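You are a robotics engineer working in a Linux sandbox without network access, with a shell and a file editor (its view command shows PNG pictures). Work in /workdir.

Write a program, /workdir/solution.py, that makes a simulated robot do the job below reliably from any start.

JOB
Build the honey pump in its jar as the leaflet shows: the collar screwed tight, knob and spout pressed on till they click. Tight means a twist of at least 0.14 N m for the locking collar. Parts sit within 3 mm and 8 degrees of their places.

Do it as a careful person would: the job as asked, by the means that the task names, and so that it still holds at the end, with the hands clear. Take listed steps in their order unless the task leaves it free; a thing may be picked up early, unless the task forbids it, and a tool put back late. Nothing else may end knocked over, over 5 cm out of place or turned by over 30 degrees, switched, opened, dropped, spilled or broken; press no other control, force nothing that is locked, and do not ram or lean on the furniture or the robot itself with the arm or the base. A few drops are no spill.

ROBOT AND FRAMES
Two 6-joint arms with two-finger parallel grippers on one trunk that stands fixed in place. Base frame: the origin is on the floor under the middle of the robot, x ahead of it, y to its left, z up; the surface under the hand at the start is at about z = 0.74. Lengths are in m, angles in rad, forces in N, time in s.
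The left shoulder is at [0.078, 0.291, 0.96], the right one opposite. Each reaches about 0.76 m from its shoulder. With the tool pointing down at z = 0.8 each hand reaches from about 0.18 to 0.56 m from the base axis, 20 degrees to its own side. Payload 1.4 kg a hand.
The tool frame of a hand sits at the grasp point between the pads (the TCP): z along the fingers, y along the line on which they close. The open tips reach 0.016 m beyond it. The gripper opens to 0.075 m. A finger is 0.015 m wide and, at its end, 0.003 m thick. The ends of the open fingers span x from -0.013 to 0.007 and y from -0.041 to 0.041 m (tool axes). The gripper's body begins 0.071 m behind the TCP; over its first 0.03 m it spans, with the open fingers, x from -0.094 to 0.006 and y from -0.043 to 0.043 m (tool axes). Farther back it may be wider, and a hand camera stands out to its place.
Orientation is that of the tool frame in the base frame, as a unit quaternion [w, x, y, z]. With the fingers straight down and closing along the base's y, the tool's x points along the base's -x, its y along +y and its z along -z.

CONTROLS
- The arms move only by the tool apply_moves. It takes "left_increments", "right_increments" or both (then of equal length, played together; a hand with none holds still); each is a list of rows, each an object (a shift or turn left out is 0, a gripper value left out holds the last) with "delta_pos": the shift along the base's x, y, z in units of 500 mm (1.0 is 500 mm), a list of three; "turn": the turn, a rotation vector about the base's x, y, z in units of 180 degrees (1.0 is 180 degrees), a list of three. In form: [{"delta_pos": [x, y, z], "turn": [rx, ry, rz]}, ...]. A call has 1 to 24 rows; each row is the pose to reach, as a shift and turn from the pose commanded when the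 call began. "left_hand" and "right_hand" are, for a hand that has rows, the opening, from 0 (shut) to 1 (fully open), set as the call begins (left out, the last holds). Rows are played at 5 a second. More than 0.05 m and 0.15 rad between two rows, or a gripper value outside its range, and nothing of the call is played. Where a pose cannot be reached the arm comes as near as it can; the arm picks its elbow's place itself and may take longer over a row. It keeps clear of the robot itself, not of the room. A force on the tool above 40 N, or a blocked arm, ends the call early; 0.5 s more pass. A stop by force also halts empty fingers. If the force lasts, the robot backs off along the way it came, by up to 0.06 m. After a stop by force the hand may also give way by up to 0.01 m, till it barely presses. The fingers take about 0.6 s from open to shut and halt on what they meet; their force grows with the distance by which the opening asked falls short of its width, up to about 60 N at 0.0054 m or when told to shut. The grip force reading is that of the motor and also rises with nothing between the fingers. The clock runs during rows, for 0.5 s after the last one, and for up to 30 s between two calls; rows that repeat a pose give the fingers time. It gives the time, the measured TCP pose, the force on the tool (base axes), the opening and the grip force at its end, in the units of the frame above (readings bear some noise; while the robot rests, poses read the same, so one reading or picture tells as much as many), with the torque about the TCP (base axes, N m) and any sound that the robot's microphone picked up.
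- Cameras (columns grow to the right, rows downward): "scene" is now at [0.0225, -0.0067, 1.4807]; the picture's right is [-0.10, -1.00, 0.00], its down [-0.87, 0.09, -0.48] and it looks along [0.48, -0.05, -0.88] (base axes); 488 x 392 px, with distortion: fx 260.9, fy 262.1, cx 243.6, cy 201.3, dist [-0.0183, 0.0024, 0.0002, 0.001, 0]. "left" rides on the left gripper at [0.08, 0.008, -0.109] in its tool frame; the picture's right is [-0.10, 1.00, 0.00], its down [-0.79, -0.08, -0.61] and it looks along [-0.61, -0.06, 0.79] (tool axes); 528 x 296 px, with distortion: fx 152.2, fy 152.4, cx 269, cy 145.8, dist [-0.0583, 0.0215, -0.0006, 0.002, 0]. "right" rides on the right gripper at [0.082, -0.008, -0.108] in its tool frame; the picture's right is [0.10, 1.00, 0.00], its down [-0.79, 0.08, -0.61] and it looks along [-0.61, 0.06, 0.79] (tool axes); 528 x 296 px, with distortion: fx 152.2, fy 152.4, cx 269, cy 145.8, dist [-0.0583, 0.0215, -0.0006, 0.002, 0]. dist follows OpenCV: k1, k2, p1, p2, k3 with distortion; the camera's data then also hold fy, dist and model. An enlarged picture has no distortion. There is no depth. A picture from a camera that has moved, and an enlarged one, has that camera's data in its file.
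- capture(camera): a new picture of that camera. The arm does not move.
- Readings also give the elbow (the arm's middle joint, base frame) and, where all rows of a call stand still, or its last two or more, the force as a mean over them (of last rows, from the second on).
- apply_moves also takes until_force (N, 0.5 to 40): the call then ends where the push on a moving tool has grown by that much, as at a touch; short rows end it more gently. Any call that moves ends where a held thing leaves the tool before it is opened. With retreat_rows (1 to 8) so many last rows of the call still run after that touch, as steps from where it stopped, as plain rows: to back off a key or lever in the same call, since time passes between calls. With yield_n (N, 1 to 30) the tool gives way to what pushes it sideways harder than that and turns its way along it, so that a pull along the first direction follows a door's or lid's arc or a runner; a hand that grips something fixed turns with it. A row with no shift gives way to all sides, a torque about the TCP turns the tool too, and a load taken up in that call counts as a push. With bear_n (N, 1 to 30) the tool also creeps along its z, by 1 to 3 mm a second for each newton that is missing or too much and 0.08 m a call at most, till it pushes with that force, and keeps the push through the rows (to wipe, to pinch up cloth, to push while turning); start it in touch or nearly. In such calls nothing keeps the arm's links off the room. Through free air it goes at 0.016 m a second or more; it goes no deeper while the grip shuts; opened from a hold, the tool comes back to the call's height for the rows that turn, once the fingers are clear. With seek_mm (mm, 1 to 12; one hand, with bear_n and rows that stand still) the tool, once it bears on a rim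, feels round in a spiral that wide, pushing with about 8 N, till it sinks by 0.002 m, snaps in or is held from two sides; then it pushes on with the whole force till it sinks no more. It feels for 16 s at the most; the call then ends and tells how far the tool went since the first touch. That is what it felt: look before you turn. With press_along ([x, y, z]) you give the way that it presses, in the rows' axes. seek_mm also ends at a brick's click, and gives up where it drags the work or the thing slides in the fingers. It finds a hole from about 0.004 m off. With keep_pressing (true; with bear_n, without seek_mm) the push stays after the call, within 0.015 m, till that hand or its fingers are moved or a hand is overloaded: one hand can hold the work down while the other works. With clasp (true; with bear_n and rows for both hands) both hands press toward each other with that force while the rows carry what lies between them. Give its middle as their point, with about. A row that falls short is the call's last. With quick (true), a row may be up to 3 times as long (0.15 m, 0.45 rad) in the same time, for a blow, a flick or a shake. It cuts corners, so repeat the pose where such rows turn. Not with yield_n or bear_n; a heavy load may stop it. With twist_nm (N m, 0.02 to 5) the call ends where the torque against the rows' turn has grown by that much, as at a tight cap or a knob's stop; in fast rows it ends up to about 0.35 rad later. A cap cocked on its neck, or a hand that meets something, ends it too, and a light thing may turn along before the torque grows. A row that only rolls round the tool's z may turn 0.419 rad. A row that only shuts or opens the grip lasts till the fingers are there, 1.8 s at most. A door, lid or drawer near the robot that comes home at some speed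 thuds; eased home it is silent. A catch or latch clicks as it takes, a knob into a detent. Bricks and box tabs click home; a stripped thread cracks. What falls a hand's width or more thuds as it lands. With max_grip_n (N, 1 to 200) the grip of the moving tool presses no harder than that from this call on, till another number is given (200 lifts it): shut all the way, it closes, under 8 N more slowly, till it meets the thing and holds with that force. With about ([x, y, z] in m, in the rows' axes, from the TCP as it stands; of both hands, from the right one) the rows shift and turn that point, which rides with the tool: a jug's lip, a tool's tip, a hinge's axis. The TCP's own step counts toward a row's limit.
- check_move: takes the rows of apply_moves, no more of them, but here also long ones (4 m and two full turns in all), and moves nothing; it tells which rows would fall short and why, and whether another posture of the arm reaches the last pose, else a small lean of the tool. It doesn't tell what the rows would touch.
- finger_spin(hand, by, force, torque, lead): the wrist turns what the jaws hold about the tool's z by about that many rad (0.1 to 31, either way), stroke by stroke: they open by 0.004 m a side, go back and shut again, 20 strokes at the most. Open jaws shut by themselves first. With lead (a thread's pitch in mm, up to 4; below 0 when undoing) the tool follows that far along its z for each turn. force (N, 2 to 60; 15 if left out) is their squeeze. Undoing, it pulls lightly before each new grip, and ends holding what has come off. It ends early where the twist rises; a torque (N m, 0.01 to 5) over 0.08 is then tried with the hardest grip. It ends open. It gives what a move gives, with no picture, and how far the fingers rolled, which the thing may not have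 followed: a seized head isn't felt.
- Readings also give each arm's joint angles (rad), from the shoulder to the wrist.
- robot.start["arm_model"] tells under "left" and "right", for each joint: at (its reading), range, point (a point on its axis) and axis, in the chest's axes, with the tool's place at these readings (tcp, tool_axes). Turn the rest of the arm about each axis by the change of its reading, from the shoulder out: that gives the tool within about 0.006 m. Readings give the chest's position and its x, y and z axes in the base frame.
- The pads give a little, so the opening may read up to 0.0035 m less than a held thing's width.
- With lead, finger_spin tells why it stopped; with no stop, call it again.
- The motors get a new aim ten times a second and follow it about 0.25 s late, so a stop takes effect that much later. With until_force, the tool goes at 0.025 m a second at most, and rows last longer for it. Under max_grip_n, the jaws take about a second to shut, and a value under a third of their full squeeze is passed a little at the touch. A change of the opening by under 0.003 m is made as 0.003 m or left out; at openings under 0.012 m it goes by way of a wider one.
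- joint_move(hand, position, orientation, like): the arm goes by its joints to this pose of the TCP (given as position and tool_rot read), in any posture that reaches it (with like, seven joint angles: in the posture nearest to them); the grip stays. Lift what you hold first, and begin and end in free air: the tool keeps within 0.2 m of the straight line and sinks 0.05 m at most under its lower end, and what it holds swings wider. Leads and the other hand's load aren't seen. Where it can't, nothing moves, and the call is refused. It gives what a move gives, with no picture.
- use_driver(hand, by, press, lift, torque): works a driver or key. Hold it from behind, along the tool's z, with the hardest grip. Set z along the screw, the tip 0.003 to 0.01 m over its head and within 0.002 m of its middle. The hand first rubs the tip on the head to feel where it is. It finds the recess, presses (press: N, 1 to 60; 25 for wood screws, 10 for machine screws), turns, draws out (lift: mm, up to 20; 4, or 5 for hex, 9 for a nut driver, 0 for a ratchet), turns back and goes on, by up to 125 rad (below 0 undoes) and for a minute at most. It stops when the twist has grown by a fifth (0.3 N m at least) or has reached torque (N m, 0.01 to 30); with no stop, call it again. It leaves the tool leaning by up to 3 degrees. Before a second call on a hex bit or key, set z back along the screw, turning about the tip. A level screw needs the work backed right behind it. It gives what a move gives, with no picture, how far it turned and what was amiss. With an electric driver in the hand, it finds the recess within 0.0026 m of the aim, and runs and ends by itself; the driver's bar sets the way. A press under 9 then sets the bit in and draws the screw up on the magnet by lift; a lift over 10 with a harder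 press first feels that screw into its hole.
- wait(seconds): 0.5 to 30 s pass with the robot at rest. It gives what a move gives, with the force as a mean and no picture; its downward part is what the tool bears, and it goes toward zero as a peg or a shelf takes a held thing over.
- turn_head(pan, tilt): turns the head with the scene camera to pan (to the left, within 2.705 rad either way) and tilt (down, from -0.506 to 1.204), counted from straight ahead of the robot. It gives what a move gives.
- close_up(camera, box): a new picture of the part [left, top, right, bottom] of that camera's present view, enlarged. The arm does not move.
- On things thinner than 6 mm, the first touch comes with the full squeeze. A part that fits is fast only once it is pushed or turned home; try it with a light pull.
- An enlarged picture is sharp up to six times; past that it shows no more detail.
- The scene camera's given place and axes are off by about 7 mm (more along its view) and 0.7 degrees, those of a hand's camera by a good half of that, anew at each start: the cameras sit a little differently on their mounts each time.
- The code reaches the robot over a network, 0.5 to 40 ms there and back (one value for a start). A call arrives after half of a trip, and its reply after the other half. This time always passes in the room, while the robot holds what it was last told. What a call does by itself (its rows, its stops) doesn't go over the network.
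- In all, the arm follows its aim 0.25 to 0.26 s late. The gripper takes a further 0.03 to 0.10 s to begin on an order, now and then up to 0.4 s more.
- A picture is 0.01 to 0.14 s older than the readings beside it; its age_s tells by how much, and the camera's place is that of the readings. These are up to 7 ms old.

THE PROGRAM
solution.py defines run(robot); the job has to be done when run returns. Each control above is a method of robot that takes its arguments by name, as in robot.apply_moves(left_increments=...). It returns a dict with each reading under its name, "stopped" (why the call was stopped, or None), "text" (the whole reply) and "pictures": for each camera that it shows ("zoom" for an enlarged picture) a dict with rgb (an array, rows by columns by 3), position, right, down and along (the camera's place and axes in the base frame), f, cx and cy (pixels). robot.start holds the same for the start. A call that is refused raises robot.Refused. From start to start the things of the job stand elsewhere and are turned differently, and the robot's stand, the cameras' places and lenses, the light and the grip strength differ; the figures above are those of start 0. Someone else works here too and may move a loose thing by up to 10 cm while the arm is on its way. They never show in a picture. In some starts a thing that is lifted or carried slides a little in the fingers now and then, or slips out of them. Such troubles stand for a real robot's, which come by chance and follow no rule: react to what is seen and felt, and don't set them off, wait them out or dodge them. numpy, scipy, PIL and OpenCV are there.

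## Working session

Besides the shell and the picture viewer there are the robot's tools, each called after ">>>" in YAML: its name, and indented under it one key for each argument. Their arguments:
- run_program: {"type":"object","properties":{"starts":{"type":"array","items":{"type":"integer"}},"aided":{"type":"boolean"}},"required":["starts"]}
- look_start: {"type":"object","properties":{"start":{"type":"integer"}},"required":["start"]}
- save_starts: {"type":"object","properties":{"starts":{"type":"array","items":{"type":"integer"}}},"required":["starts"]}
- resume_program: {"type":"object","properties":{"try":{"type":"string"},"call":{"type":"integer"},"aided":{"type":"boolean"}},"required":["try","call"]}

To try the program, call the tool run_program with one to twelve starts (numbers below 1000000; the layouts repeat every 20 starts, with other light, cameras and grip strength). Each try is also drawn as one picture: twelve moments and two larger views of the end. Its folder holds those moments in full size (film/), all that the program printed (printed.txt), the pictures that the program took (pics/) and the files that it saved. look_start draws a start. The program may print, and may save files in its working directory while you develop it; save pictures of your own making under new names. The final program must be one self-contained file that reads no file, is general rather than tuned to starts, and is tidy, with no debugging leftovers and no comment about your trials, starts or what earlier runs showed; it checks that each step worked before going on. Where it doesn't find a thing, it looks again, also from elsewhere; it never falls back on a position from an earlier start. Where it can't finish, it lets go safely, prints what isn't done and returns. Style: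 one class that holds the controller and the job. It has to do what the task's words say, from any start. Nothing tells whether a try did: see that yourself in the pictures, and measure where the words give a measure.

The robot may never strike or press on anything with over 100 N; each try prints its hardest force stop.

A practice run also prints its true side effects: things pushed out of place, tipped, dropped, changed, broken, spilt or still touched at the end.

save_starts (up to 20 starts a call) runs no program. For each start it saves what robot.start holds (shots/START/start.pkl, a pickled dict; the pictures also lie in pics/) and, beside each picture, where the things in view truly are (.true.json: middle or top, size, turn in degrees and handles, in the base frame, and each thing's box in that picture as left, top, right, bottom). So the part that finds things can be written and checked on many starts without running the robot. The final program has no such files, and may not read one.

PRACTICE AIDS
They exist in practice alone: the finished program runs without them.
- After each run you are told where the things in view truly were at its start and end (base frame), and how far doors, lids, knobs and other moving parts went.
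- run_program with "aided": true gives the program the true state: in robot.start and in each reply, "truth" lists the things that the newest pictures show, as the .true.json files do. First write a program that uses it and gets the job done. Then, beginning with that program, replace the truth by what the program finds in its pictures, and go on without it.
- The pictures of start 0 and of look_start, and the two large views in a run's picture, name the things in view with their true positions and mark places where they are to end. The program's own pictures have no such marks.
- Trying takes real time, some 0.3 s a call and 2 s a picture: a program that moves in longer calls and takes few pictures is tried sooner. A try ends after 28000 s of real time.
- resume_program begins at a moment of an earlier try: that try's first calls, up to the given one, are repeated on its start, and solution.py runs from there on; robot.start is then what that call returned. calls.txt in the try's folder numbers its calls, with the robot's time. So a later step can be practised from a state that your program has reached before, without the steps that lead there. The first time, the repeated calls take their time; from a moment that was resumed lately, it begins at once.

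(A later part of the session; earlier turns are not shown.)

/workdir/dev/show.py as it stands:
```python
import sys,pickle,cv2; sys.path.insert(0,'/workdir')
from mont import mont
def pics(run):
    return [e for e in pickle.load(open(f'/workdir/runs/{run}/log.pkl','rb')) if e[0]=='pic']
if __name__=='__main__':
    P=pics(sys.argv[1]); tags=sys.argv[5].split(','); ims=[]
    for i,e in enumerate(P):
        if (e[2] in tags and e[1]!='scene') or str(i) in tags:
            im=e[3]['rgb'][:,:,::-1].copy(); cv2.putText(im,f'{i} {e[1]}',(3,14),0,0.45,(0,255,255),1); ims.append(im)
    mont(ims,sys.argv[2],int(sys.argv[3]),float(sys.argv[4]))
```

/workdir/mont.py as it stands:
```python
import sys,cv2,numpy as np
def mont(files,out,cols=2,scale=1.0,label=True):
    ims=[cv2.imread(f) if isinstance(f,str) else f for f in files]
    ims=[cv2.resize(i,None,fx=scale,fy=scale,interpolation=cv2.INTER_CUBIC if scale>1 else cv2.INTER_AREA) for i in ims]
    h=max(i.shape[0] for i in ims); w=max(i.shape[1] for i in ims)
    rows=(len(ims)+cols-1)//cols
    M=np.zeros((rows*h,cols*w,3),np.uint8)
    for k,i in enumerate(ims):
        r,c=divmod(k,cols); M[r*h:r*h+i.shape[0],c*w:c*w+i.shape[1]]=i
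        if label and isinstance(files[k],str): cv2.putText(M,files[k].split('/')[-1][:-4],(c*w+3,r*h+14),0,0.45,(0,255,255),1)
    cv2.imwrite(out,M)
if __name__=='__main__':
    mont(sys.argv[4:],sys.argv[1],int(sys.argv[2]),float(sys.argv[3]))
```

```bash
cd /workdir && ls -la . src dev runs && wc -l src/* dev/*.py
```

```text
.:
total 52
drwxr-xr-x  8 agent agent 4096 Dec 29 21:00 .
drwxr-xr-x 22 root  root  4096 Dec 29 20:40 ..
drwxr-xr-x  3 agent agent 4096 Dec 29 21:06 dev
-rw-r--r--  1 agent agent  730 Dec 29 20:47 kin0.py
-rw-r--r--  1 agent agent  755 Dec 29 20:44 mont.py
drwxr-xr-x  2 agent agent 4096 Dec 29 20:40 pics
drwxr-xr-x  9 agent agent 4096 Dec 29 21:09 runs
drwxr-xr-x 68 agent agent 4096 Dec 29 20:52 shots
-rw-r--r--  1 agent agent 1720 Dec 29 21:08 solution.py
drwxr-xr-x  2 agent agent 4096 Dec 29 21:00 src
drwxr-xr-x  3 agent agent 4096 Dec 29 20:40 start0
-rw-r--r--  1 agent agent  663 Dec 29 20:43 tab.py

dev:
total 68
drwxr-xr-x 3 agent agent 4096 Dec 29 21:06 .
drwxr-xr-x 8 agent agent 4096 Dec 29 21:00 ..
drwxr-xr-x 2 agent agent 4096 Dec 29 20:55 __pycache__
-rw-r--r-- 1 agent agent 1038 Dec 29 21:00 geo0.py
-rw-r--r-- 1 agent agent 4319 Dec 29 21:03 models0.py
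-rw-r--r-- 1 agent agent 5373 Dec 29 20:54 rb.py
-rw-r--r-- 1 agent agent 3675 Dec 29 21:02 shapefit.py
-rw-r--r-- 1 agent agent  543 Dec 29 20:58 show.py
-rw-r--r-- 1 agent agent 2191 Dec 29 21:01 t1.py
-rw-r--r-- 1 agent agent 2183 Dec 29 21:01 t2.py
-rw-r--r-- 1 agent agent 1584 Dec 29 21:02 t3.py
-rw-r--r-- 1 agent agent  880 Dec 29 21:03 t4.py
-rw-r--r-- 1 agent agent  776 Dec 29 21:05 t5.py
-rw-r--r-- 1 agent agent 1653 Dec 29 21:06 t6.py
-rw-r--r-- 1 agent agent 1510 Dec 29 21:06 t7.py

runs:
total 36
drwxr-xr-x 9 agent agent 4096 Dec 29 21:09 .
drwxr-xr-x 8 agent agent 4096 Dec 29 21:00 ..
drwxr-xr-x 3 agent agent 4096 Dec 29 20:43 002_start1
drwxr-xr-x 4 agent agent 4096 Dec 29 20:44 003_start1
drwxr-xr-x 4 agent agent 4096 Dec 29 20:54 007_start1
drwxr-xr-x 4 agent agent 4096 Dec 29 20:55 008_start1
drwxr-xr-x 4 agent agent 4096 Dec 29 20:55 009_start1
drwxr-xr-x 4 agent agent 4096 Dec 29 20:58 010_start1
drwxr-xr-x 4 agent agent 4096 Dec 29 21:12 011_start1

src:
total 28
drwxr-xr-x 2 agent agent  4096 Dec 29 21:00 .
drwxr-xr-x 8 agent agent  4096 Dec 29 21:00 ..
-rw-r--r-- 1 agent agent  1701 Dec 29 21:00 a_head.py
-rw-r--r-- 1 agent agent  3347 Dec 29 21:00 b_shapes.py
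-rw-r--r-- 1 agent agent 12047 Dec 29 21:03 d_vision.py
   67 src/a_head.py
   78 src/b_shapes.py
  232 src/d_vision.py
   17 dev/geo0.py
   51 dev/models0.py
   91 dev/rb.py
   56 dev/shapefit.py
   10 dev/show.py
   28 dev/t1.py
   30 dev/t2.py
   24 dev/t3.py
   10 dev/t4.py
    9 dev/t5.py
   31 dev/t6.py
   22 dev/t7.py
  756 total
```

```bash
cd /workdir && cat src/a_head.py src/b_shapes.py src/d_vision.py
```

```text
"""Builds the honey pump in its jar, step by step as the leaflet shows."""
import itertools
from types import SimpleNamespace as Record

import cv2
import numpy as np
from scipy.spatial import ConvexHull
from scipy.spatial.transform import Rotation

MM = 0.001
DEG = np.pi / 180
X, Y, Z = np.eye(3)


# ---------------------------------------------------------------- rigid motions

def rot(vector):
    return cv2.Rodrigues(np.asarray(vector, float))[0]


def rotvec(matrix):
    return Rotation.from_matrix(matrix, ).as_rotvec()


def pose(position=(0, 0, 0), rotation=np.eye(3)):
    frame = np.eye(4)
    frame[:3, :3], frame[:3, 3] = rotation, position
    return frame


def spin(vector):
    return pose(rotation=rot(vector))


def inverse(frame):
    return pose(-frame[:3, 3] @ frame[:3, :3], frame[:3, :3].T)


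def carry(frame, points):
    return np.asarray(points) @ frame[:3, :3].T + frame[:3, 3]


def twist(first, second):
    """The shift and turn from one pose to another, in the axes of the first."""
    step = inverse(first) @ second
    return np.r_[step[:3, 3], rotvec(step[:3, :3])]


def twisted(frame, step):
    return frame @ pose(step[:3], rot(step[3:]))


def unit(vectors):
    vectors = np.asarray(vectors, float)
    return vectors / (np.linalg.norm(vectors, axis=-1, keepdims=True) + 1e-12)


def angle_between(first, second):
    return np.arccos(np.clip(unit(first) @ unit(second), -1, 1))


def swing(first, second):
    """The shortest rotation that takes one direction to another."""
    axis = np.cross(first, second)
    if np.linalg.norm(axis) < 1e-9:
        axis = np.cross(first, [0.6, 0.48, 0.64])
    return rot(unit(axis) * angle_between(first, second))


# ---------------------------------------------------------------- shapes
# A shape has edges, for finding it in pictures, and convex solids, for what it hides
# and touches. An edge sample is a point, a tangent and the radius that rounds it.
# The makers below take millimetres.

def edge(points, radius=0.0, step=2.0):
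    points = np.asarray(points, float)
    run = np.r_[0, np.cumsum(np.linalg.norm(np.diff(points, axis=0), axis=1))]
    marks = np.linspace(0, run[-1], max(2, round(run[-1] / step)) + 1)
    ends = np.c_[tuple(np.interp(marks, run, column) for column in points.T)]
    middles = (marks[1:] + marks[:-1]) / 2
    middles = np.c_[tuple(np.interp(middles, run, column) for column in points.T)]
    return np.c_[middles * MM, unit(np.diff(ends, axis=0)), np.full(len(middles), radius * MM)]


def hoop(radius, height, centre=(0, 0), count=72):
    turn = np.linspace(0, 2 * np.pi, count + 1)
    return np.c_[centre[0] + radius * np.cos(turn), centre[1] + radius * np.sin(turn),
                 np.full(count + 1, height)]


def circle(radius, height, centre=(0, 0), rounding=0.0):
    return edge(hoop(radius, height, centre), rounding, np.clip(radius / 4, 1e-3, 2.0))


def faces(points):
    planes = ConvexHull(np.asarray(points, float) * MM).equations
    return planes[np.unique(planes.round(5), axis=0, return_index=True)[1]]


def solid(points, *holes):
    corners = np.asarray(points, float) * MM
    middle = (corners.min(0) + corners.max(0)) / 2
    return Record(planes=faces(points), holes=[faces(hole) for hole in holes], middle=middle,
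                  reach=np.linalg.norm(corners - middle, axis=1).max(), corners=corners)


def drum(profile, centre=(0, 0)):
    return np.vstack([hoop(radius, height, centre, 16)[1:] for radius, height in profile])


def block(xs, ys, zs):
    return np.array(list(itertools.product(xs, ys, zs)), float)


def shape(*pieces):
    edges = [piece for piece in pieces if isinstance(piece, np.ndarray)]
    solids = [piece for piece in pieces if hasattr(piece, "planes")]
    for piece in pieces:
        if hasattr(piece, "solids"):
            edges.append(piece.edges)
            solids += piece.solids
    return Record(edges=np.vstack(edges + [np.zeros((0, 7))]), solids=solids)


def cylinder(radius, low, high, centre=(0, 0), bore=0.0, rims=(0, 1)):
    """An upright cylinder or tube; rims tells which of its two ends show as circles."""
    holes = [drum([(bore, low - 1), (bore, high + 1)], centre)] if bore else []
    return shape(edge([(*centre, low), (*centre, high)], radius),
                 *[circle(radius, (low, high)[end], centre) for end in rims],
                 solid(drum([(radius, low), (radius, high)], centre), *holes))


def box(xs, ys, zs, rounding=0.0, step=3.0, holes=()):
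    def shrunk(by):
        return block(*[(low + by, high - by) for low, high in (xs, ys, zs)])
    core = shrunk(rounding)
    pairs = [(a, b) for a, b in itertools.combinations(core, 2) if np.sum(a != b) == 1]
    return shape(*[edge(pair, rounding, step) for pair in pairs], solid(shrunk(0.2 * rounding), *holes))


def pipe(path, radius):
    path = np.asarray(path, float)
    rods = [a + drum([(radius, 0), (radius, np.linalg.norm(b - a))]) @ swing(Z, b - a).T
            for a, b in zip(path, path[1:])]
    return shape(edge(path, radius), *map(solid, rods))


# ---------------------------------------------------------------- seeing
# A node is a pose that a fit may change; a thing is a shape at the end of a chain of nodes.

def node(frame, shift=None, turn=None):
    """A pose, with its uncertainty along and about its own axes (none: it is held fixed)."""
    made = Record(pose=frame.copy(), prior=frame.copy(), weight=None)
    if shift is not None:
        made.weight = np.diag(1 / np.r_[np.ones(3) * shift, np.ones(3) * turn] ** 2)
    return made


def placed(chain):
    frame = np.eye(4)
    for link in chain:
        frame = frame @ link.pose
    return frame


def thing(name, form, *chain):
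    return Record(name=name, shape=form, chain=chain)


def make_view(picture):
    rgb = np.ascontiguousarray(picture["rgb"])
    focal = np.array([picture["f"], picture.get("fy", picture["f"])])
    centre = np.array([picture["cx"], picture["cy"]]) - 0.5
    if picture.get("dist") is not None:
        lens = np.array([[focal[0], 0, centre[0]], [0, focal[1], centre[1]], [0, 0, 1]])
        maps = cv2.initUndistortRectifyMap(lens, np.array(picture["dist"], float), None, lens,
                                           rgb.shape[1::-1], cv2.CV_32FC1)
        rgb = cv2.remap(rgb, *maps, cv2.INTER_CUBIC, borderMode=cv2.BORDER_REPLICATE)
    smooth = cv2.GaussianBlur(rgb.astype(np.float32), (0, 0), 0.6)
    across, down = (cv2.Scharr(smooth, -1, *way, scale=1 / 32) for way in ((1, 0), (0, 1)))
    tensor = np.dstack([(across * across).mean(2), (across * down).mean(2), (down * down).mean(2)])
    tensor /= (cv2.GaussianBlur(smooth.mean(2), (0, 0), 1.5)[..., None] + 25) / 150
    grain = np.sqrt(np.percentile(tensor[..., 0] + tensor[..., 2], 30))
    told = pose(picture["position"], Rotation.from_matrix(
        np.c_[picture["right"], picture["down"], picture["along"]]).as_matrix())
    return Record(rgb=rgb, focal=focal, centre=centre, size=np.array(rgb.shape[1::-1]), tensor=tensor,
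                  faint=max(1.5, 2.5 * grain), told=told, chain=(node(told),), things=[])


def project(view, points):
    """Pixels of points that are given in the camera's own frame."""
    return points[..., :2] / np.maximum(points[..., 2:], 1e-4) * view.focal + view.centre


def span(planes, eye, rays, margin):
    """Where rays from the eye enter and leave a convex solid, in parts of their length."""
    rate = rays @ planes[:, :3].T
    cut = -(planes[:, :3] @ eye + planes[:, 3] + margin) / np.where(np.abs(rate) < 1e-12, 1e-12, rate)
    return np.where(rate < -1e-12, cut, -np.inf).max(1), np.where(rate < -1e-12, np.inf, cut).min(1)


def hidden(eye, points, things, margin=0.3 * MM):
    blocked = np.zeros(len(points), bool)
    for other in things:
        back = inverse(placed(other.chain))
        start = carry(back, eye)
        rays = carry(back, points) - start
        lengths = (rays * rays).sum(1)
        for piece in other.shape.solids:
            way = piece.middle - start
            near = np.flatnonzero(~blocked & (way @ way - (rays @ way) ** 2 / lengths < piece.reach ** 2))
            if len(near):
                enter, leave = span(piece.planes, start, rays[near], margin)
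                enter, leave = np.maximum(enter, 0), np.minimum(leave, 1)
                hit = enter < leave
                for hole in piece.holes:
                    first, last = span(hole, start, rays[near], -margin)
                    hit &= (first > enter) | (last < leave)
                blocked[near[hit]] = True
    return blocked


def contour(form, eye):
    """The points and tangents of a shape's outline, seen from a point in its own frame."""
    points, tangents, radii = form.edges[:, :3], form.edges[:, 3:6], form.edges[:, 6:]
    toward = eye - points
    toward -= tangents * (toward * tangents).sum(1, keepdims=True)
    lean = np.minimum(radii / np.linalg.norm(toward, axis=1, keepdims=True), 1)
    toward = unit(toward)
    middle = points + radii * lean * toward
    aside = radii * np.sqrt(1 - lean ** 2) * np.cross(tangents, toward)
    round_ones = radii[:, 0] > 0
    return np.vstack([middle + aside, (middle - aside)[round_ones]]), np.vstack([tangents, tangents[round_ones]])


def outline(view, item, others):
    """The visible outline of a thing: points in the world, their pixels and normals."""
    camera, frame = placed(view.chain), placed(item.chain)
    points, tangents = contour(item.shape, carry(inverse(frame), camera[:3, 3]))
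    points, tangents = carry(frame, points), tangents @ frame[:3, :3].T @ camera[:3, :3]
    local = carry(inverse(camera), points)
    pixels = project(view, local)
    along = tangents[:, :2] - local[:, :2] * tangents[:, 2:] / np.maximum(local[:, 2:], 1e-4)
    keep = np.flatnonzero((local[:, 2] > 0.02) & (pixels > 3).all(1) & (pixels < view.size - 4).all(1)
                          & (np.linalg.norm(along, axis=1) > 0.25))
    keep = keep[~hidden(camera[:3, 3], points[keep], others)]
    return points[keep], pixels[keep], unit(along[keep, ::-1] * (1, -1))


def edge_marks(view, pixels, normals, reach):
    """Along each normal: the places (pixels) and worths (0 to 1) of the picture's edges."""
    steps = np.arange(-reach - 1, reach + 2, dtype=np.float32)
    grid = (pixels[:, None] + steps[:, None] * normals[:, None]).astype(np.float32)
    side = (normals[:, None, ::-1] * (1.3, -1.3)).astype(np.float32)
    tensor = sum(cv2.remap(view.tensor, grid + k * side, None, cv2.INTER_LINEAR) for k in (-1, 0, 1)) / 3
    nx, ny = normals[:, :1], normals[:, 1:]
    power = np.maximum(tensor[..., 0] * nx * nx + 2 * tensor[..., 1] * nx * ny + tensor[..., 2] * ny * ny, 0)
    aligned = power / (tensor[..., 0] + tensor[..., 2] + 1e-6)
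    level = np.sqrt(power)
    before, here, after = level[:, :-2], level[:, 1:-1], level[:, 2:]
    worth = np.clip(1 - view.faint / (here + 1e-6), 0, 1) * np.clip(4 * aligned[:, 1:-1] - 2.6, 0, 1)
    worth *= (here >= before) & (here > after)
    places = steps[1:-1] + np.clip((before - after) / (2 * (before - 2 * here + after) - 1e-6), -0.5, 0.5)
    best = np.argsort(-worth / (1 + np.abs(places) / reach), axis=1)[:, :6]
    return np.take_along_axis(places, best, 1), np.take_along_axis(worth, best, 1)


def gather(views, free, slack, names):
    """For every outline point: how the free nodes move it, and the edges that lie near it."""
    rows = []
    for view in views:
        camera = placed(view.chain)
        for item in view.things:
            moved = [(link, chain[:k + 1], sign) for chain, sign in ((item.chain, 1), (view.chain, -1))
                     for k, link in enumerate(chain) if id(link) in free
                     and not any(link is other for other in (view.chain if sign > 0 else item.chain))]
            if not moved or not len(item.shape.edges) or (names and item.name not in names):
                continue
            points, pixels, normals = outline(view, item, view.things)
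            if len(points) < 4:
                continue
            local = carry(inverse(camera), points)
            scaled = normals * view.focal / local[:, 2:]
            pull = np.c_[scaled, -(scaled * local[:, :2]).sum(1) / local[:, 2]] @ camera[:3, :3].T
            slopes = np.zeros((len(points), 6 * len(free)))
            for link, chain, sign in moved:
                frame = placed(chain)
                way = sign * pull @ frame[:3, :3]
                column = 6 * free[id(link)]
                slopes[:, column:column + 6] = np.c_[way, np.cross(carry(inverse(frame), points), way)]
            spread = np.clip(slack * view.focal[0] / local[:, 2], 0.8, 14)
            places, worths = edge_marks(view, pixels, normals, int(2 * spread.max()) + 3)
            rows.append((slopes, places, worths, spread, np.full(len(points), min(1, 60 / len(points)) ** 0.5)))
    return [np.concatenate(column) for column in zip(*rows)]


def fit(views, nodes, slacks=(2 * MM, 0.7 * MM, 0), names=None, hold=None):
    """Moves the nodes till the outlines lie on the pictures' edges; gives the information matrix."""
    free = {id(link): k for k, link in enumerate(nodes)}
    prior = np.zeros((6 * len(nodes),) * 2)
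    for k, link in enumerate(nodes):
        prior[6 * k:6 * k + 6, 6 * k:6 * k + 6] = link.weight
    information = prior
    for slack in slacks:
        found = gather(views, free, slack, names)
        if not found:
            break
        slopes, places, worths, spread, share = found
        home = np.concatenate([twist(link.pose, link.prior) for link in nodes])
        step = np.zeros(len(home))
        for narrowing in (1, 1, 0.8, 0.8, 0.6, 0.6, 0.5, 0.5):
            width = np.maximum(spread * narrowing, 0.8)
            belief = worths * np.exp(-0.5 * ((places - (slopes @ step)[:, None]) / width[:, None]) ** 2)
            total = belief.sum(1)
            weights = share * total / (total + 0.15) / (1.5 * width) ** 2
            information = prior + (slopes.T * weights) @ slopes
            aim = (belief * places).sum(1) / (total + 1e-9)
            step = np.linalg.solve(information, prior @ home + slopes.T @ (weights * aim))
        for k, link in enumerate(nodes):
            link.pose = twisted(link.pose, step[6 * k:6 * k + 6])
        if hold:
            hold()
    return information - prior


def agreement(views, name, tolerance=1.2):
    """The part of a thing's visible outline that lies on edges, and the number of its points."""
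    hits = []
    for view in views:
        for item in view.things:
            if item.name == name:
                _, pixels, normals = outline(view, item, view.things)
                if len(pixels):
                    places, worths = edge_marks(view, pixels, normals, 3)
                    hits.append((np.minimum(2 * worths, 1) * np.exp(-0.5 * (places / tolerance) ** 2)).max(1))
    hits = np.concatenate(hits + [[]])
    return (hits.mean() if len(hits) else 0.0), len(hits)


def edge_distances(view):
    """For each of eight directions, every pixel's distance to the nearest edge that faces it."""
    if not hasattr(view, "distances"):
        xx, xy, yy = np.moveaxis(view.tensor, 2, 0)
        level, facing = np.sqrt(xx + yy), 0.5 * np.arctan2(2 * xy, xx - yy)
        columns, rows = np.meshgrid(*[np.arange(n, dtype=np.float32) for n in view.size])
        ridge = level > 1.8 * view.faint
        for sign in (-1, 1):
            ridge &= level >= cv2.remap(level, columns + sign * np.cos(facing), rows + sign * np.sin(facing),
                                        cv2.INTER_LINEAR)
        view.distances = np.array([
            cv2.distanceTransform((~ridge | (np.cos(2 * facing - k * np.pi / 4) < 0.77)).astype(np.uint8),
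                                  cv2.DIST_L2, 3) for k in range(8)])
    return view.distances


def closeness(view, pixels, normals, tolerance):
    """1 where an outline pixel lies on an edge of its direction, 0 where it is far from one."""
    bins = np.round(np.arctan2(normals[..., 1], normals[..., 0]) * 8 / np.pi).astype(int) % 8
    spots = np.round(pixels).astype(int)
    inside = ((spots >= 0) & (spots < view.size)).all(-1)
    spots = np.clip(spots, 0, view.size - 1)
    return inside / (1 + (edge_distances(view)[bins, spots[..., 1], spots[..., 0]] / tolerance) ** 2)


def thinned(count, most):
    return np.unique(np.linspace(0, count - 1, min(count, most)).astype(int))


def try_motions(view, motions, tolerance, names=None, most=120):
    """Scores motions of the named things, given in the world, by how their outlines meet edges."""
    found = [outline(view, item, view.things) for item in view.things
             if len(item.shape.edges) and (not names or item.name in names)]
    found = [[column[thinned(len(column), most)] for column in columns] for columns in found]
    points, _, normals = map(np.concatenate, zip(*found))
    motions = inverse(placed(view.chain)) @ motions
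    local = points @ motions[:, :3, :3].transpose(0, 2, 1) + motions[:, None, :3, 3]
    return closeness(view, project(view, local), normals, tolerance).sum(1) / (len(points) + 1)
```

```bash
cd /workdir && cat dev/rb.py dev/models0.py dev/geo0.py solution.py
```

```text
import numpy as np, pickle, time
from scipy.spatial.transform import Rotation as Ro
np.set_printoptions(precision=4,suppress=True,linewidth=170)
def rv(v): return Ro.from_rotvec(v).as_matrix()
def lg(R): return Ro.from_matrix(R).as_rotvec()
def pose(R=None,p=(0,0,0)):
    T=np.eye(4); T[:3,3]=p
    if R is not None: T[:3,:3]=R
    return T
def inv(T): return pose(T[:3,:3].T,-T[:3,:3].T@T[:3,3])
def tool(p,az=0,tilt=0,roll=0):
    az,tilt,roll=np.radians([az,tilt,roll])
    return pose(rv([0,0,az])@rv([0,np.pi-tilt,0])@rv([0,0,roll]),p)
def rd(r,h):
    w,x,y,z=r[h+'_tool_rot']; return pose(Ro.from_quat([x,y,z,w]).as_matrix(),r[h+'_position'])
SIDE={'left':1,'right':-1}
def canon(h,a):
    s=SIDE[h]; return np.array([-s*a[0],a[1],a[3],a[4],s*(a[5]-np.pi/2),-s*a[6]])
def fk(h,q):
    T=pose(rv([0,0,q[0]]),[0.06,0.3*SIDE[h],0.96])@pose(rv([0,q[1],0]),[0.02,0,0])@pose(rv([0,q[2]-np.pi/2,0]),[0,0,0.264])@pose(rv([0,q[3],0]),[0.245,0,0.06])@pose(rv([0,0,q[4]]),[0.074,0,0])@pose(rv([q[5],0,0]))
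    return T@pose(rv([0,np.pi/2,0]),[0.1663,0,-0.044])
def ik(h,T):
    R=T[:3,:3]; p5=T[:3,3]-R@[0.044,0,0.1663]-[0.06,0.3*SIDE[h],0.96]
    q1=np.arctan2(p5[1],p5[0]); Rz=rv([0,0,-q1]); R=Rz@R; p5=Rz@p5
    z=R[:,2]; pit=np.arctan2(-z[2],z[0]); q5=np.arcsin(z[1])
    if pit<-np.pi/2: pit+=2*np.pi
    r,hh=p5[0]-0.02-0.074*np.cos(pit),p5[2]+0.074*np.sin(pit)
    a,b=0.264,np.hypot(.245,.06); c=(r*r+hh*hh-a*a-b*b)/(2*a*b)
    if abs(c)>1: return None
    e=np.arccos(c); q2=np.arctan2(r,hh)-np.arctan2(b*np.sin(e),a+b*np.cos(e)); q3=e+np.arctan2(.06,.245)
    q4=pit-(q2+q3-np.pi/2)
    M=(rv([0,pit,0])@rv([0,0,q5])).T@R; q6=np.arctan2(M[2,1],M[1,1])
    return np.array([q1,q2,q3,q4,q5,q6])
def okq(q): return q is not None and -1.5<q[1]<2.0 and q[2]<3.0 and abs(q[3])<1.5 and abs(q[4])<1.5 and abs(q[5])<2.03
class Dev:
    def __init__(s,robot):
        s.r=robot; s.last=robot.start; s.cmd={h:rd(robot.start,h) for h in SIDE}; s.log=[]
        s.log.append(('start',robot.start))
    def go(s,step=0.03,astep=0.1,hold=0,kw={},**tg):
        n=1;D={}
        for h,T in tg.items():
            dp=T[:3,3]-s.cmd[h][:3,3]; dr=lg(T[:3,:3]@s.cmd[h][:3,:3].T); D[h]=(dp,dr)
            n=max(n,int(np.ceil(np.linalg.norm(dp)/step)),int(np.ceil(np.linalg.norm(dr)/astep)))
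        k=0
        while k<n:
            m=min(n-k,24-hold)
            a={h+'_increments':[{'delta_pos':list(map(float,dp*min(i+1,m)/n/0.5)),'turn':list(map(float,dr*min(i+1,m)/n/np.pi))} for i in range(m+(hold if k+m==n else 0))] for h,(dp,dr) in D.items()}
            r=s.r.apply_moves(**a,**kw); k+=m; s.last=r
            if r['stopped']: print('STOPPED',r['stopped']); break
        for h,T in tg.items(): s.cmd[h]=T.copy()
        s.log.append(('go',{h:T for h,T in tg.items()},r))
        return r
    def err(s,h):
        T=rd(s.last,h); return 1000*(T[:3,3]-s.cmd[h][:3,3]),np.degrees(lg(T[:3,:3]@s.cmd[h][:3,:3].T))
    def cap(s,c,tag=''):
        r=s.r.capture(camera=c); p=r['pictures'][c]; s.log.append(('pic',c,tag,p,{k:v for k,v in s.last.items() if k!='pictures'},r.get('truth'))); s.__dict__['p_'+c]=p; return p
    def zoom(s,c,box,tag=''):
        r=s.r.close_up(camera=c,box=[int(b) for b in box]); p=r['pictures']['zoom']; s.log.append(('pic',c,tag,p,{k:v for k,v in s.last.items() if k!='pictures'},r.get('truth'))); return p
    def zoomat(s,c,P,rad,tag=''):
        p=s.__dict__['p_'+c]; d=np.array(P)-p['position']; z=d@p['along']
        u,v=p['cx']+p['f']*(d@p['right'])/z,p['cy']+p['f']*(d@p['down'])/z; H,W=p['rgb'].shape[:2]
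        hh=min(max(p['f']*rad/z,H/12),H/2); w=hh*W/H
        u=np.clip(u,w,W-w); v=np.clip(v,hh,H-hh)
        return s.zoom(c,[u-w,v-hh,u+w,v+hh],tag)
    def save(s): pickle.dump(s.log,open('log.pkl','wb'))
def goq(s,hold=0,kw={},**tg):
    Q={h:(ik(h,s.cmd[h]),ik(h,T)) for h,T in tg.items()}
    n=1
    while True:
        P={h:[fk(h,a+(b-a)*i/n) for i in range(n+1)] for h,(a,b) in Q.items()}
        if all(np.linalg.norm(A[:3,3]-B[:3,3])<0.035 and np.linalg.norm(lg(A[:3,:3]@B[:3,:3].T))<0.12 for p in P.values() for A,B in zip(p,p[1:])): break
        n+=1
    for h in P: P[h]=P[h][1:]+[P[h][-1]]*hold
    for k in range(0,n+hold,20):
        a={h+'_increments':[{'delta_pos':list(map(float,(T[:3,3]-s.cmd[h][:3,3])/0.5)),'turn':list(map(float,lg(T[:3,:3]@s.cmd[h][:3,:3].T)/np.pi))} for T in p[k:k+20]] for h,p in P.items()}
        r=s.r.apply_moves(**a,**kw); s.last=r
        for h,p in P.items(): s.cmd[h]=p[k:k+20][-1]
        if r['stopped'] or 'out of reach' in r['text']: print('STOPPED',r['stopped'],[l for l in r['text'].split('\n') if 'reach' in l])
    s.log.append(('go',dict(tg),r)); return r
Dev.goq=goq
CAM=np.array([0.081,0,-0.109])
def lookpose(h,P,az,el,dist,zmin=0.89):
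    best=None
    d=np.array([np.cos(np.radians(az))*np.cos(np.radians(el)),np.sin(np.radians(az))*np.cos(np.radians(el)),-np.sin(np.radians(el))])
    for dd in np.arange(dist,dist+0.2,0.01):
        for roll in [0,30,-30,60,-60,90,-90,120,-120]:
            R=tool([0,0,0],az,90-el,roll)[:3,:3]@rv([0,np.radians(10),0])
            T=pose(R,np.array(P)-d*dd-R@CAM)
            pts=np.array([[0,.045,.016],[0,-.045,.016],[.09,0,-.12],[-.09,.05,-.07],[-.09,-.05,-.07]])@R.T+T[:3,3]
            if pts[:,2].min()>zmin and pts[:,0].min()>0.2 and okq(ik(h,T)): return T
PARK={'left':tool([0.25,0.5,1.02]),'right':tool([0.25,-0.5,1.02])}
def rrect(hx,hy,r,z):
    return np.vstack([hoop(r,z,(sx*(hx-r),sy*(hy-r)),16)[4*k:4*k+5] for k,(sx,sy) in enumerate([(1,1),(-1,1),(-1,-1),(1,-1)])]+[[(hx,hy-r,z)]])
D=dict(
board=dict(rr=2.,cx=-50.,cy=205.,cr=17.5,ci=13.,ch=12.,sx=-80.,sy=-213.,sr=15.,si=9.8,sh=20.,px0=-135.,px1=-123.,py0=-223.,py1=-207.,ph=44.,gx=-50.,gy=125.,gr=7.,gh=14.,tr=7.5,th=7.,bo=6.,bh=14.),
jar=dict(hx=47.,hy=74.,r=4.,z=89.,t=1.,lz0=32.5,lz1=66.,ly=50.,vr=5.,vx=48.,vy=75.),
body=dict(y1=22.,y2=-22.,r1=15.5,r2=12.,h2=106.,fr=19.,f0=83.,f1=87.,b1=12.3,b2=9.2,ph=6.,rt=16.,c1=14.,c2=10.5),
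plunger=dict(r=11.2,h=13.,rr=4.5,tr=3.3,c=1.5),
lid=dict(t=3.,y1=22.5,y2=-22.5,r1=17.,r2=13.5,x0=34.,x1=43.,hy=25.,hr=2.),
collar=dict(r=21.,rt=20.3,hole=5.5),
ring=dict(r=11.5,rt=11.,ci=7.,bi=5.5,cd=1.5),
knob=dict(r=19.,h=13.,a=19.,b=11.,rb=1.),
spring=dict(r=9.8,w=1.,n=8.,e=1.),
spout=dict(pr=8.,pe=7.2,pl=17.,hr=12.5,hh=14.,r=5.5,h=37.,bend=10.,x1=64.,z1=37.,x2=82.,z2=19.))
def make(name,**p):
    for k in('rr','t','hr','rb','w'):
        if k in p: p[k]=max(p[k],0.05)
    p=Record(**p)
    if name=='board':
        br=[box(sorted((sx*24,sx*(50+p.bo))),sorted((sy*76,sy*(76+p.bo))),(0,p.bh),1.5) for sx in(-1,1) for sy in(-1,1)]
        return shape(box((-170,110),(-270,270),(-14,0),p.rr,6),*br,
          cylinder(p.cr,0,p.ch,(p.cx,p.cy),p.ci),circle(p.ci,p.ch,(p.cx,p.cy)),cylinder(p.sr,0,p.sh,(p.sx,p.sy),p.si),circle(p.si,p.sh,(p.sx,p.sy)),
          box((p.px0,p.px1),(p.py0,p.py1),(0,p.ph),1.5),cylinder(p.gr,0,p.gh,(p.gx,p.gy)),*[cylinder(p.tr,0,p.th,(-125,y),rims=(0,)) for y in(115,205)])
    if name=='jar':
        return shape(edge(rrect(p.hx,p.hy,p.r,p.z),p.t,3),edge([(-48,p.ly,p.lz0),(-48,p.ly,p.lz1),(-48,-p.ly,p.lz1),(-48,-p.ly,p.lz0),(-48,p.ly,p.lz0)],0,3),
           *[edge([(sx*(p.vx-p.vr),sy*(p.vy-p.vr),z) for z in(15,88)],p.vr,3) for sx in(-1,1) for sy in(-1,1)],
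           solid(np.vstack([rrect(48,75,5,z) for z in(0,90)]),np.vstack([rrect(46,73,3,z) for z in(3,91)])))
    if name=='body':
        A,B=(0,p.y1),(0,p.y2)
        return shape(box((-19,19),(-41,41),(0,p.ph),1),cylinder(p.r1,p.ph,p.f0,A,rims=(0,)),cylinder(p.fr,p.f0,p.f1,A),cylinder(p.rt,p.f1,112,A,p.b1,rims=(1,)),circle(p.b1,110.3,A),
           cylinder(p.r2,p.ph,p.h2,B,p.b2),circle(p.b2,p.h2-1.5,B))
    if name=='plunger': return shape(cylinder(p.r,0,p.h),cylinder(p.rr,p.h,85-p.c,rims=(1,)),circle(p.tr,85))
    if name=='lid':
        A,B=(0,p.y1),(0,p.y2)
        return shape(box((-48,48),(-75,75),(0,p.t),0,3,[drum([(r,-1),(r,p.t+1)],c) for r,c in((p.r1,A),(p.r2,B))]),*[circle(r,z,c) for r,c in((p.r1,A),(p.r2,B)) for z in(0,p.t)],box((p.x0,p.x1),(-p.hy,p.hy),(p.t,28),p.hr))
    if name=='collar': return shape(cylinder(p.r,0,25,rims=(0,)),circle(p.rt,26),circle(p.hole,26),solid(drum([(p.rt,25),(p.rt,26)])))
    if name=='ring': return shape(cylinder(p.r,0.5,10.5,bore=p.bi+.5,rims=()),circle(p.r-p.rt/22,11-p.rt/22,rounding=p.rt/22),circle(p.r-p.rt/22,p.rt/22,rounding=p.rt/22),circle(p.ci,11),circle(p.bi,11-p.cd),circle(p.ci,0))
    if name=='knob':
        a=np.linspace(0,1.5,7); prof=[(p.r,0)]+[(p.a*np.cos(t),p.h+p.b*np.sin(t)) for t in a]
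        return shape(edge([(0,0,0),(0,0,p.h)],p.r),circle(p.r-p.rb,p.rb,rounding=p.rb),circle(max(p.a-p.b,.01),p.h,rounding=p.b),solid(drum(prof)))
    if name=='spring':
        t=np.linspace(0,p.n,400); z=np.interp(t,[0,p.n],[p.e,55-p.e])
        return shape(edge(np.c_[p.r*np.cos(2*np.pi*t),p.r*np.sin(2*np.pi*t),z],p.w),circle(p.r,1,rounding=p.w),circle(p.r,54,rounding=p.w))
    if name=='spout':
        a=np.linspace(0,np.pi/2,4)
        path=[(0,0,p.hh)]+[(-p.bend*(1-np.cos(t)),0,p.h-p.bend+p.bend*np.sin(t)) for t in a]+[(-p.x1,0,p.z1),(-p.x2,0,p.z2)]
        e=hoop(p.r,0)@swing(Z,np.array(path[-1])-path[-2]).T+path[-1]
        return shape(cylinder(p.pr,-p.pl+2,0,rims=()),circle(p.pe,-p.pl),cylinder(p.hr,0,p.hh),pipe(path,p.r),edge(e,0,1.5))
    if name=='ball': return shape(circle(0.01,0,rounding=8),solid(drum([(8*np.cos(t),8*np.sin(t)) for t in np.linspace(-1.3,1.3,5)])))
def hand_things(H,w):
    f=lambda s: shape(solid([(x,s*(w*500+y),z) for x,y,z in[(-13,-1,18),(8,-1,18),(-13,5,18),(8,5,18),(-70,-1,-65),(12,-1,-65),(-70,25,-65),(12,25,-65)]]))
    return [thing('f',f(1),H),thing('f',f(-1),H),thing('g',shape(solid(block((-94,14),(-60,60),(-200,-62)))),H)]
import sys,pickle; sys.path.insert(0,'/workdir'); sys.path.insert(0,'/workdir/dev')
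for f in ('a_head','b_shapes','d_vision'): exec(open(f'/workdir/src/{f}.py').read())
from mont import mont
from show import pics
np.set_printoptions(precision=4,suppress=True,linewidth=170)
def draw(view,scale=2,names=None):
    im=cv2.resize(view.rgb[:,:,::-1],None,fx=scale,fy=scale,interpolation=cv2.INTER_CUBIC)
    for it in view.things:
        if not len(it.shape.edges) or (names and it.name not in names): continue
        _,px,n=outline(view,it,view.things)
        for p in (px+0.5)*scale-0.5: cv2.circle(im,(int(p[0]*16),int(p[1]*16)),int(16*0.7),(0,255,0) if it.name!='board' else (255,0,255),-1,cv2.LINE_AA,4)
    return im
def ortho(view,z,xr,yr,res=0.0005):
    xs=np.arange(xr[1],xr[0],-res); ys=np.arange(yr[1],yr[0],-res)
    P=np.stack(np.broadcast_arrays(xs[:,None],ys[None,:],z),-1)
    px=project(view,carry(inverse(placed(view.chain)),P)).astype(np.float32)
    return cv2.remap(view.rgb[:,:,::-1].copy(),px,None,cv2.INTER_CUBIC)
import sys,os; sys.path.insert(0,'/workdir/dev')
from rb import *
def run(robot):
    d=Dev(robot); t=time.time()
    d.goq(**PARK)
    d.cap('scene','full')
    J=np.array([0.565,-0.085,0.799])
    for dy in(-0.19,0,0.19): d.zoomat('scene',J+[-0.03,dy,-0.03],0.14,'board')
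    for h,p,az in(('left',[0.60,0.11,0.90],-20),('right',[0.60,-0.22,0.86],10)):
        d.goq(**{h:tool(p,az,35)},hold=1)
        for w in(1,0.66,0.33,0.13,0.0):
            d.goq(**{h:d.cmd[h]},hold=3,kw={h+'_hand':w})
            d.cap(h,'full'); d.zoom(h,[269-80,75,269+80,165],'fingers')
        d.goq(**{h:PARK[h]},kw={h+'_hand':1})
    for T in(tool([0.5,0.05,0.93],-25,70,90),tool([0.5,0.05,0.93],-25,70,-90),tool([0.5,0.05,0.95],-25,70,0),tool([0.47,0.05,0.95],-70,60,0)):
        assert okq(ik('left',T))
        d.goq(left=T,hold=1)
        d.cap('left','full'); d.cap('scene','full'); d.zoomat('scene',T[:3,3]-0.03*T[:3,2],0.06,'grip'); d.zoomat('scene',T[:3,3]-0.12*T[:3,2],0.16,'grip')
    d.goq(right=tool([0.46,-0.13,0.95],60,70,0),hold=1); d.cap('right','full'); d.zoomat('right',T[:3,3]-0.03*T[:3,2],0.08,'grip')
    d.goq(right=PARK['right'])
    # stiffness: closed tips on the board
    T=tool([0.58,0.10,0.90],-20,30); d.goq(left=T,kw=dict(left_hand=0))
    T=tool([0.60,0.10,0.80],-20,30); d.go(left=T,hold=2)
    for k in range(26):
        T=T.copy(); T[2,3]-=0.004 if k<20 else -0.008
        r=d.go(left=T,hold=2); qc=ik('left',T); qm=canon('left',r['left_joint angles'])
        print(k,T[2,3].round(4),r['left_position'],r['left_wrist_force'],r['left_ft_torque'],(qc-qm).round(3))
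        if r['left_wrist_force'][2]>25 or r['left_wrist_force'][2]<-25: break
    d.go(left=tool([0.58,0.10,0.90],-20,30))
    d.save()
```

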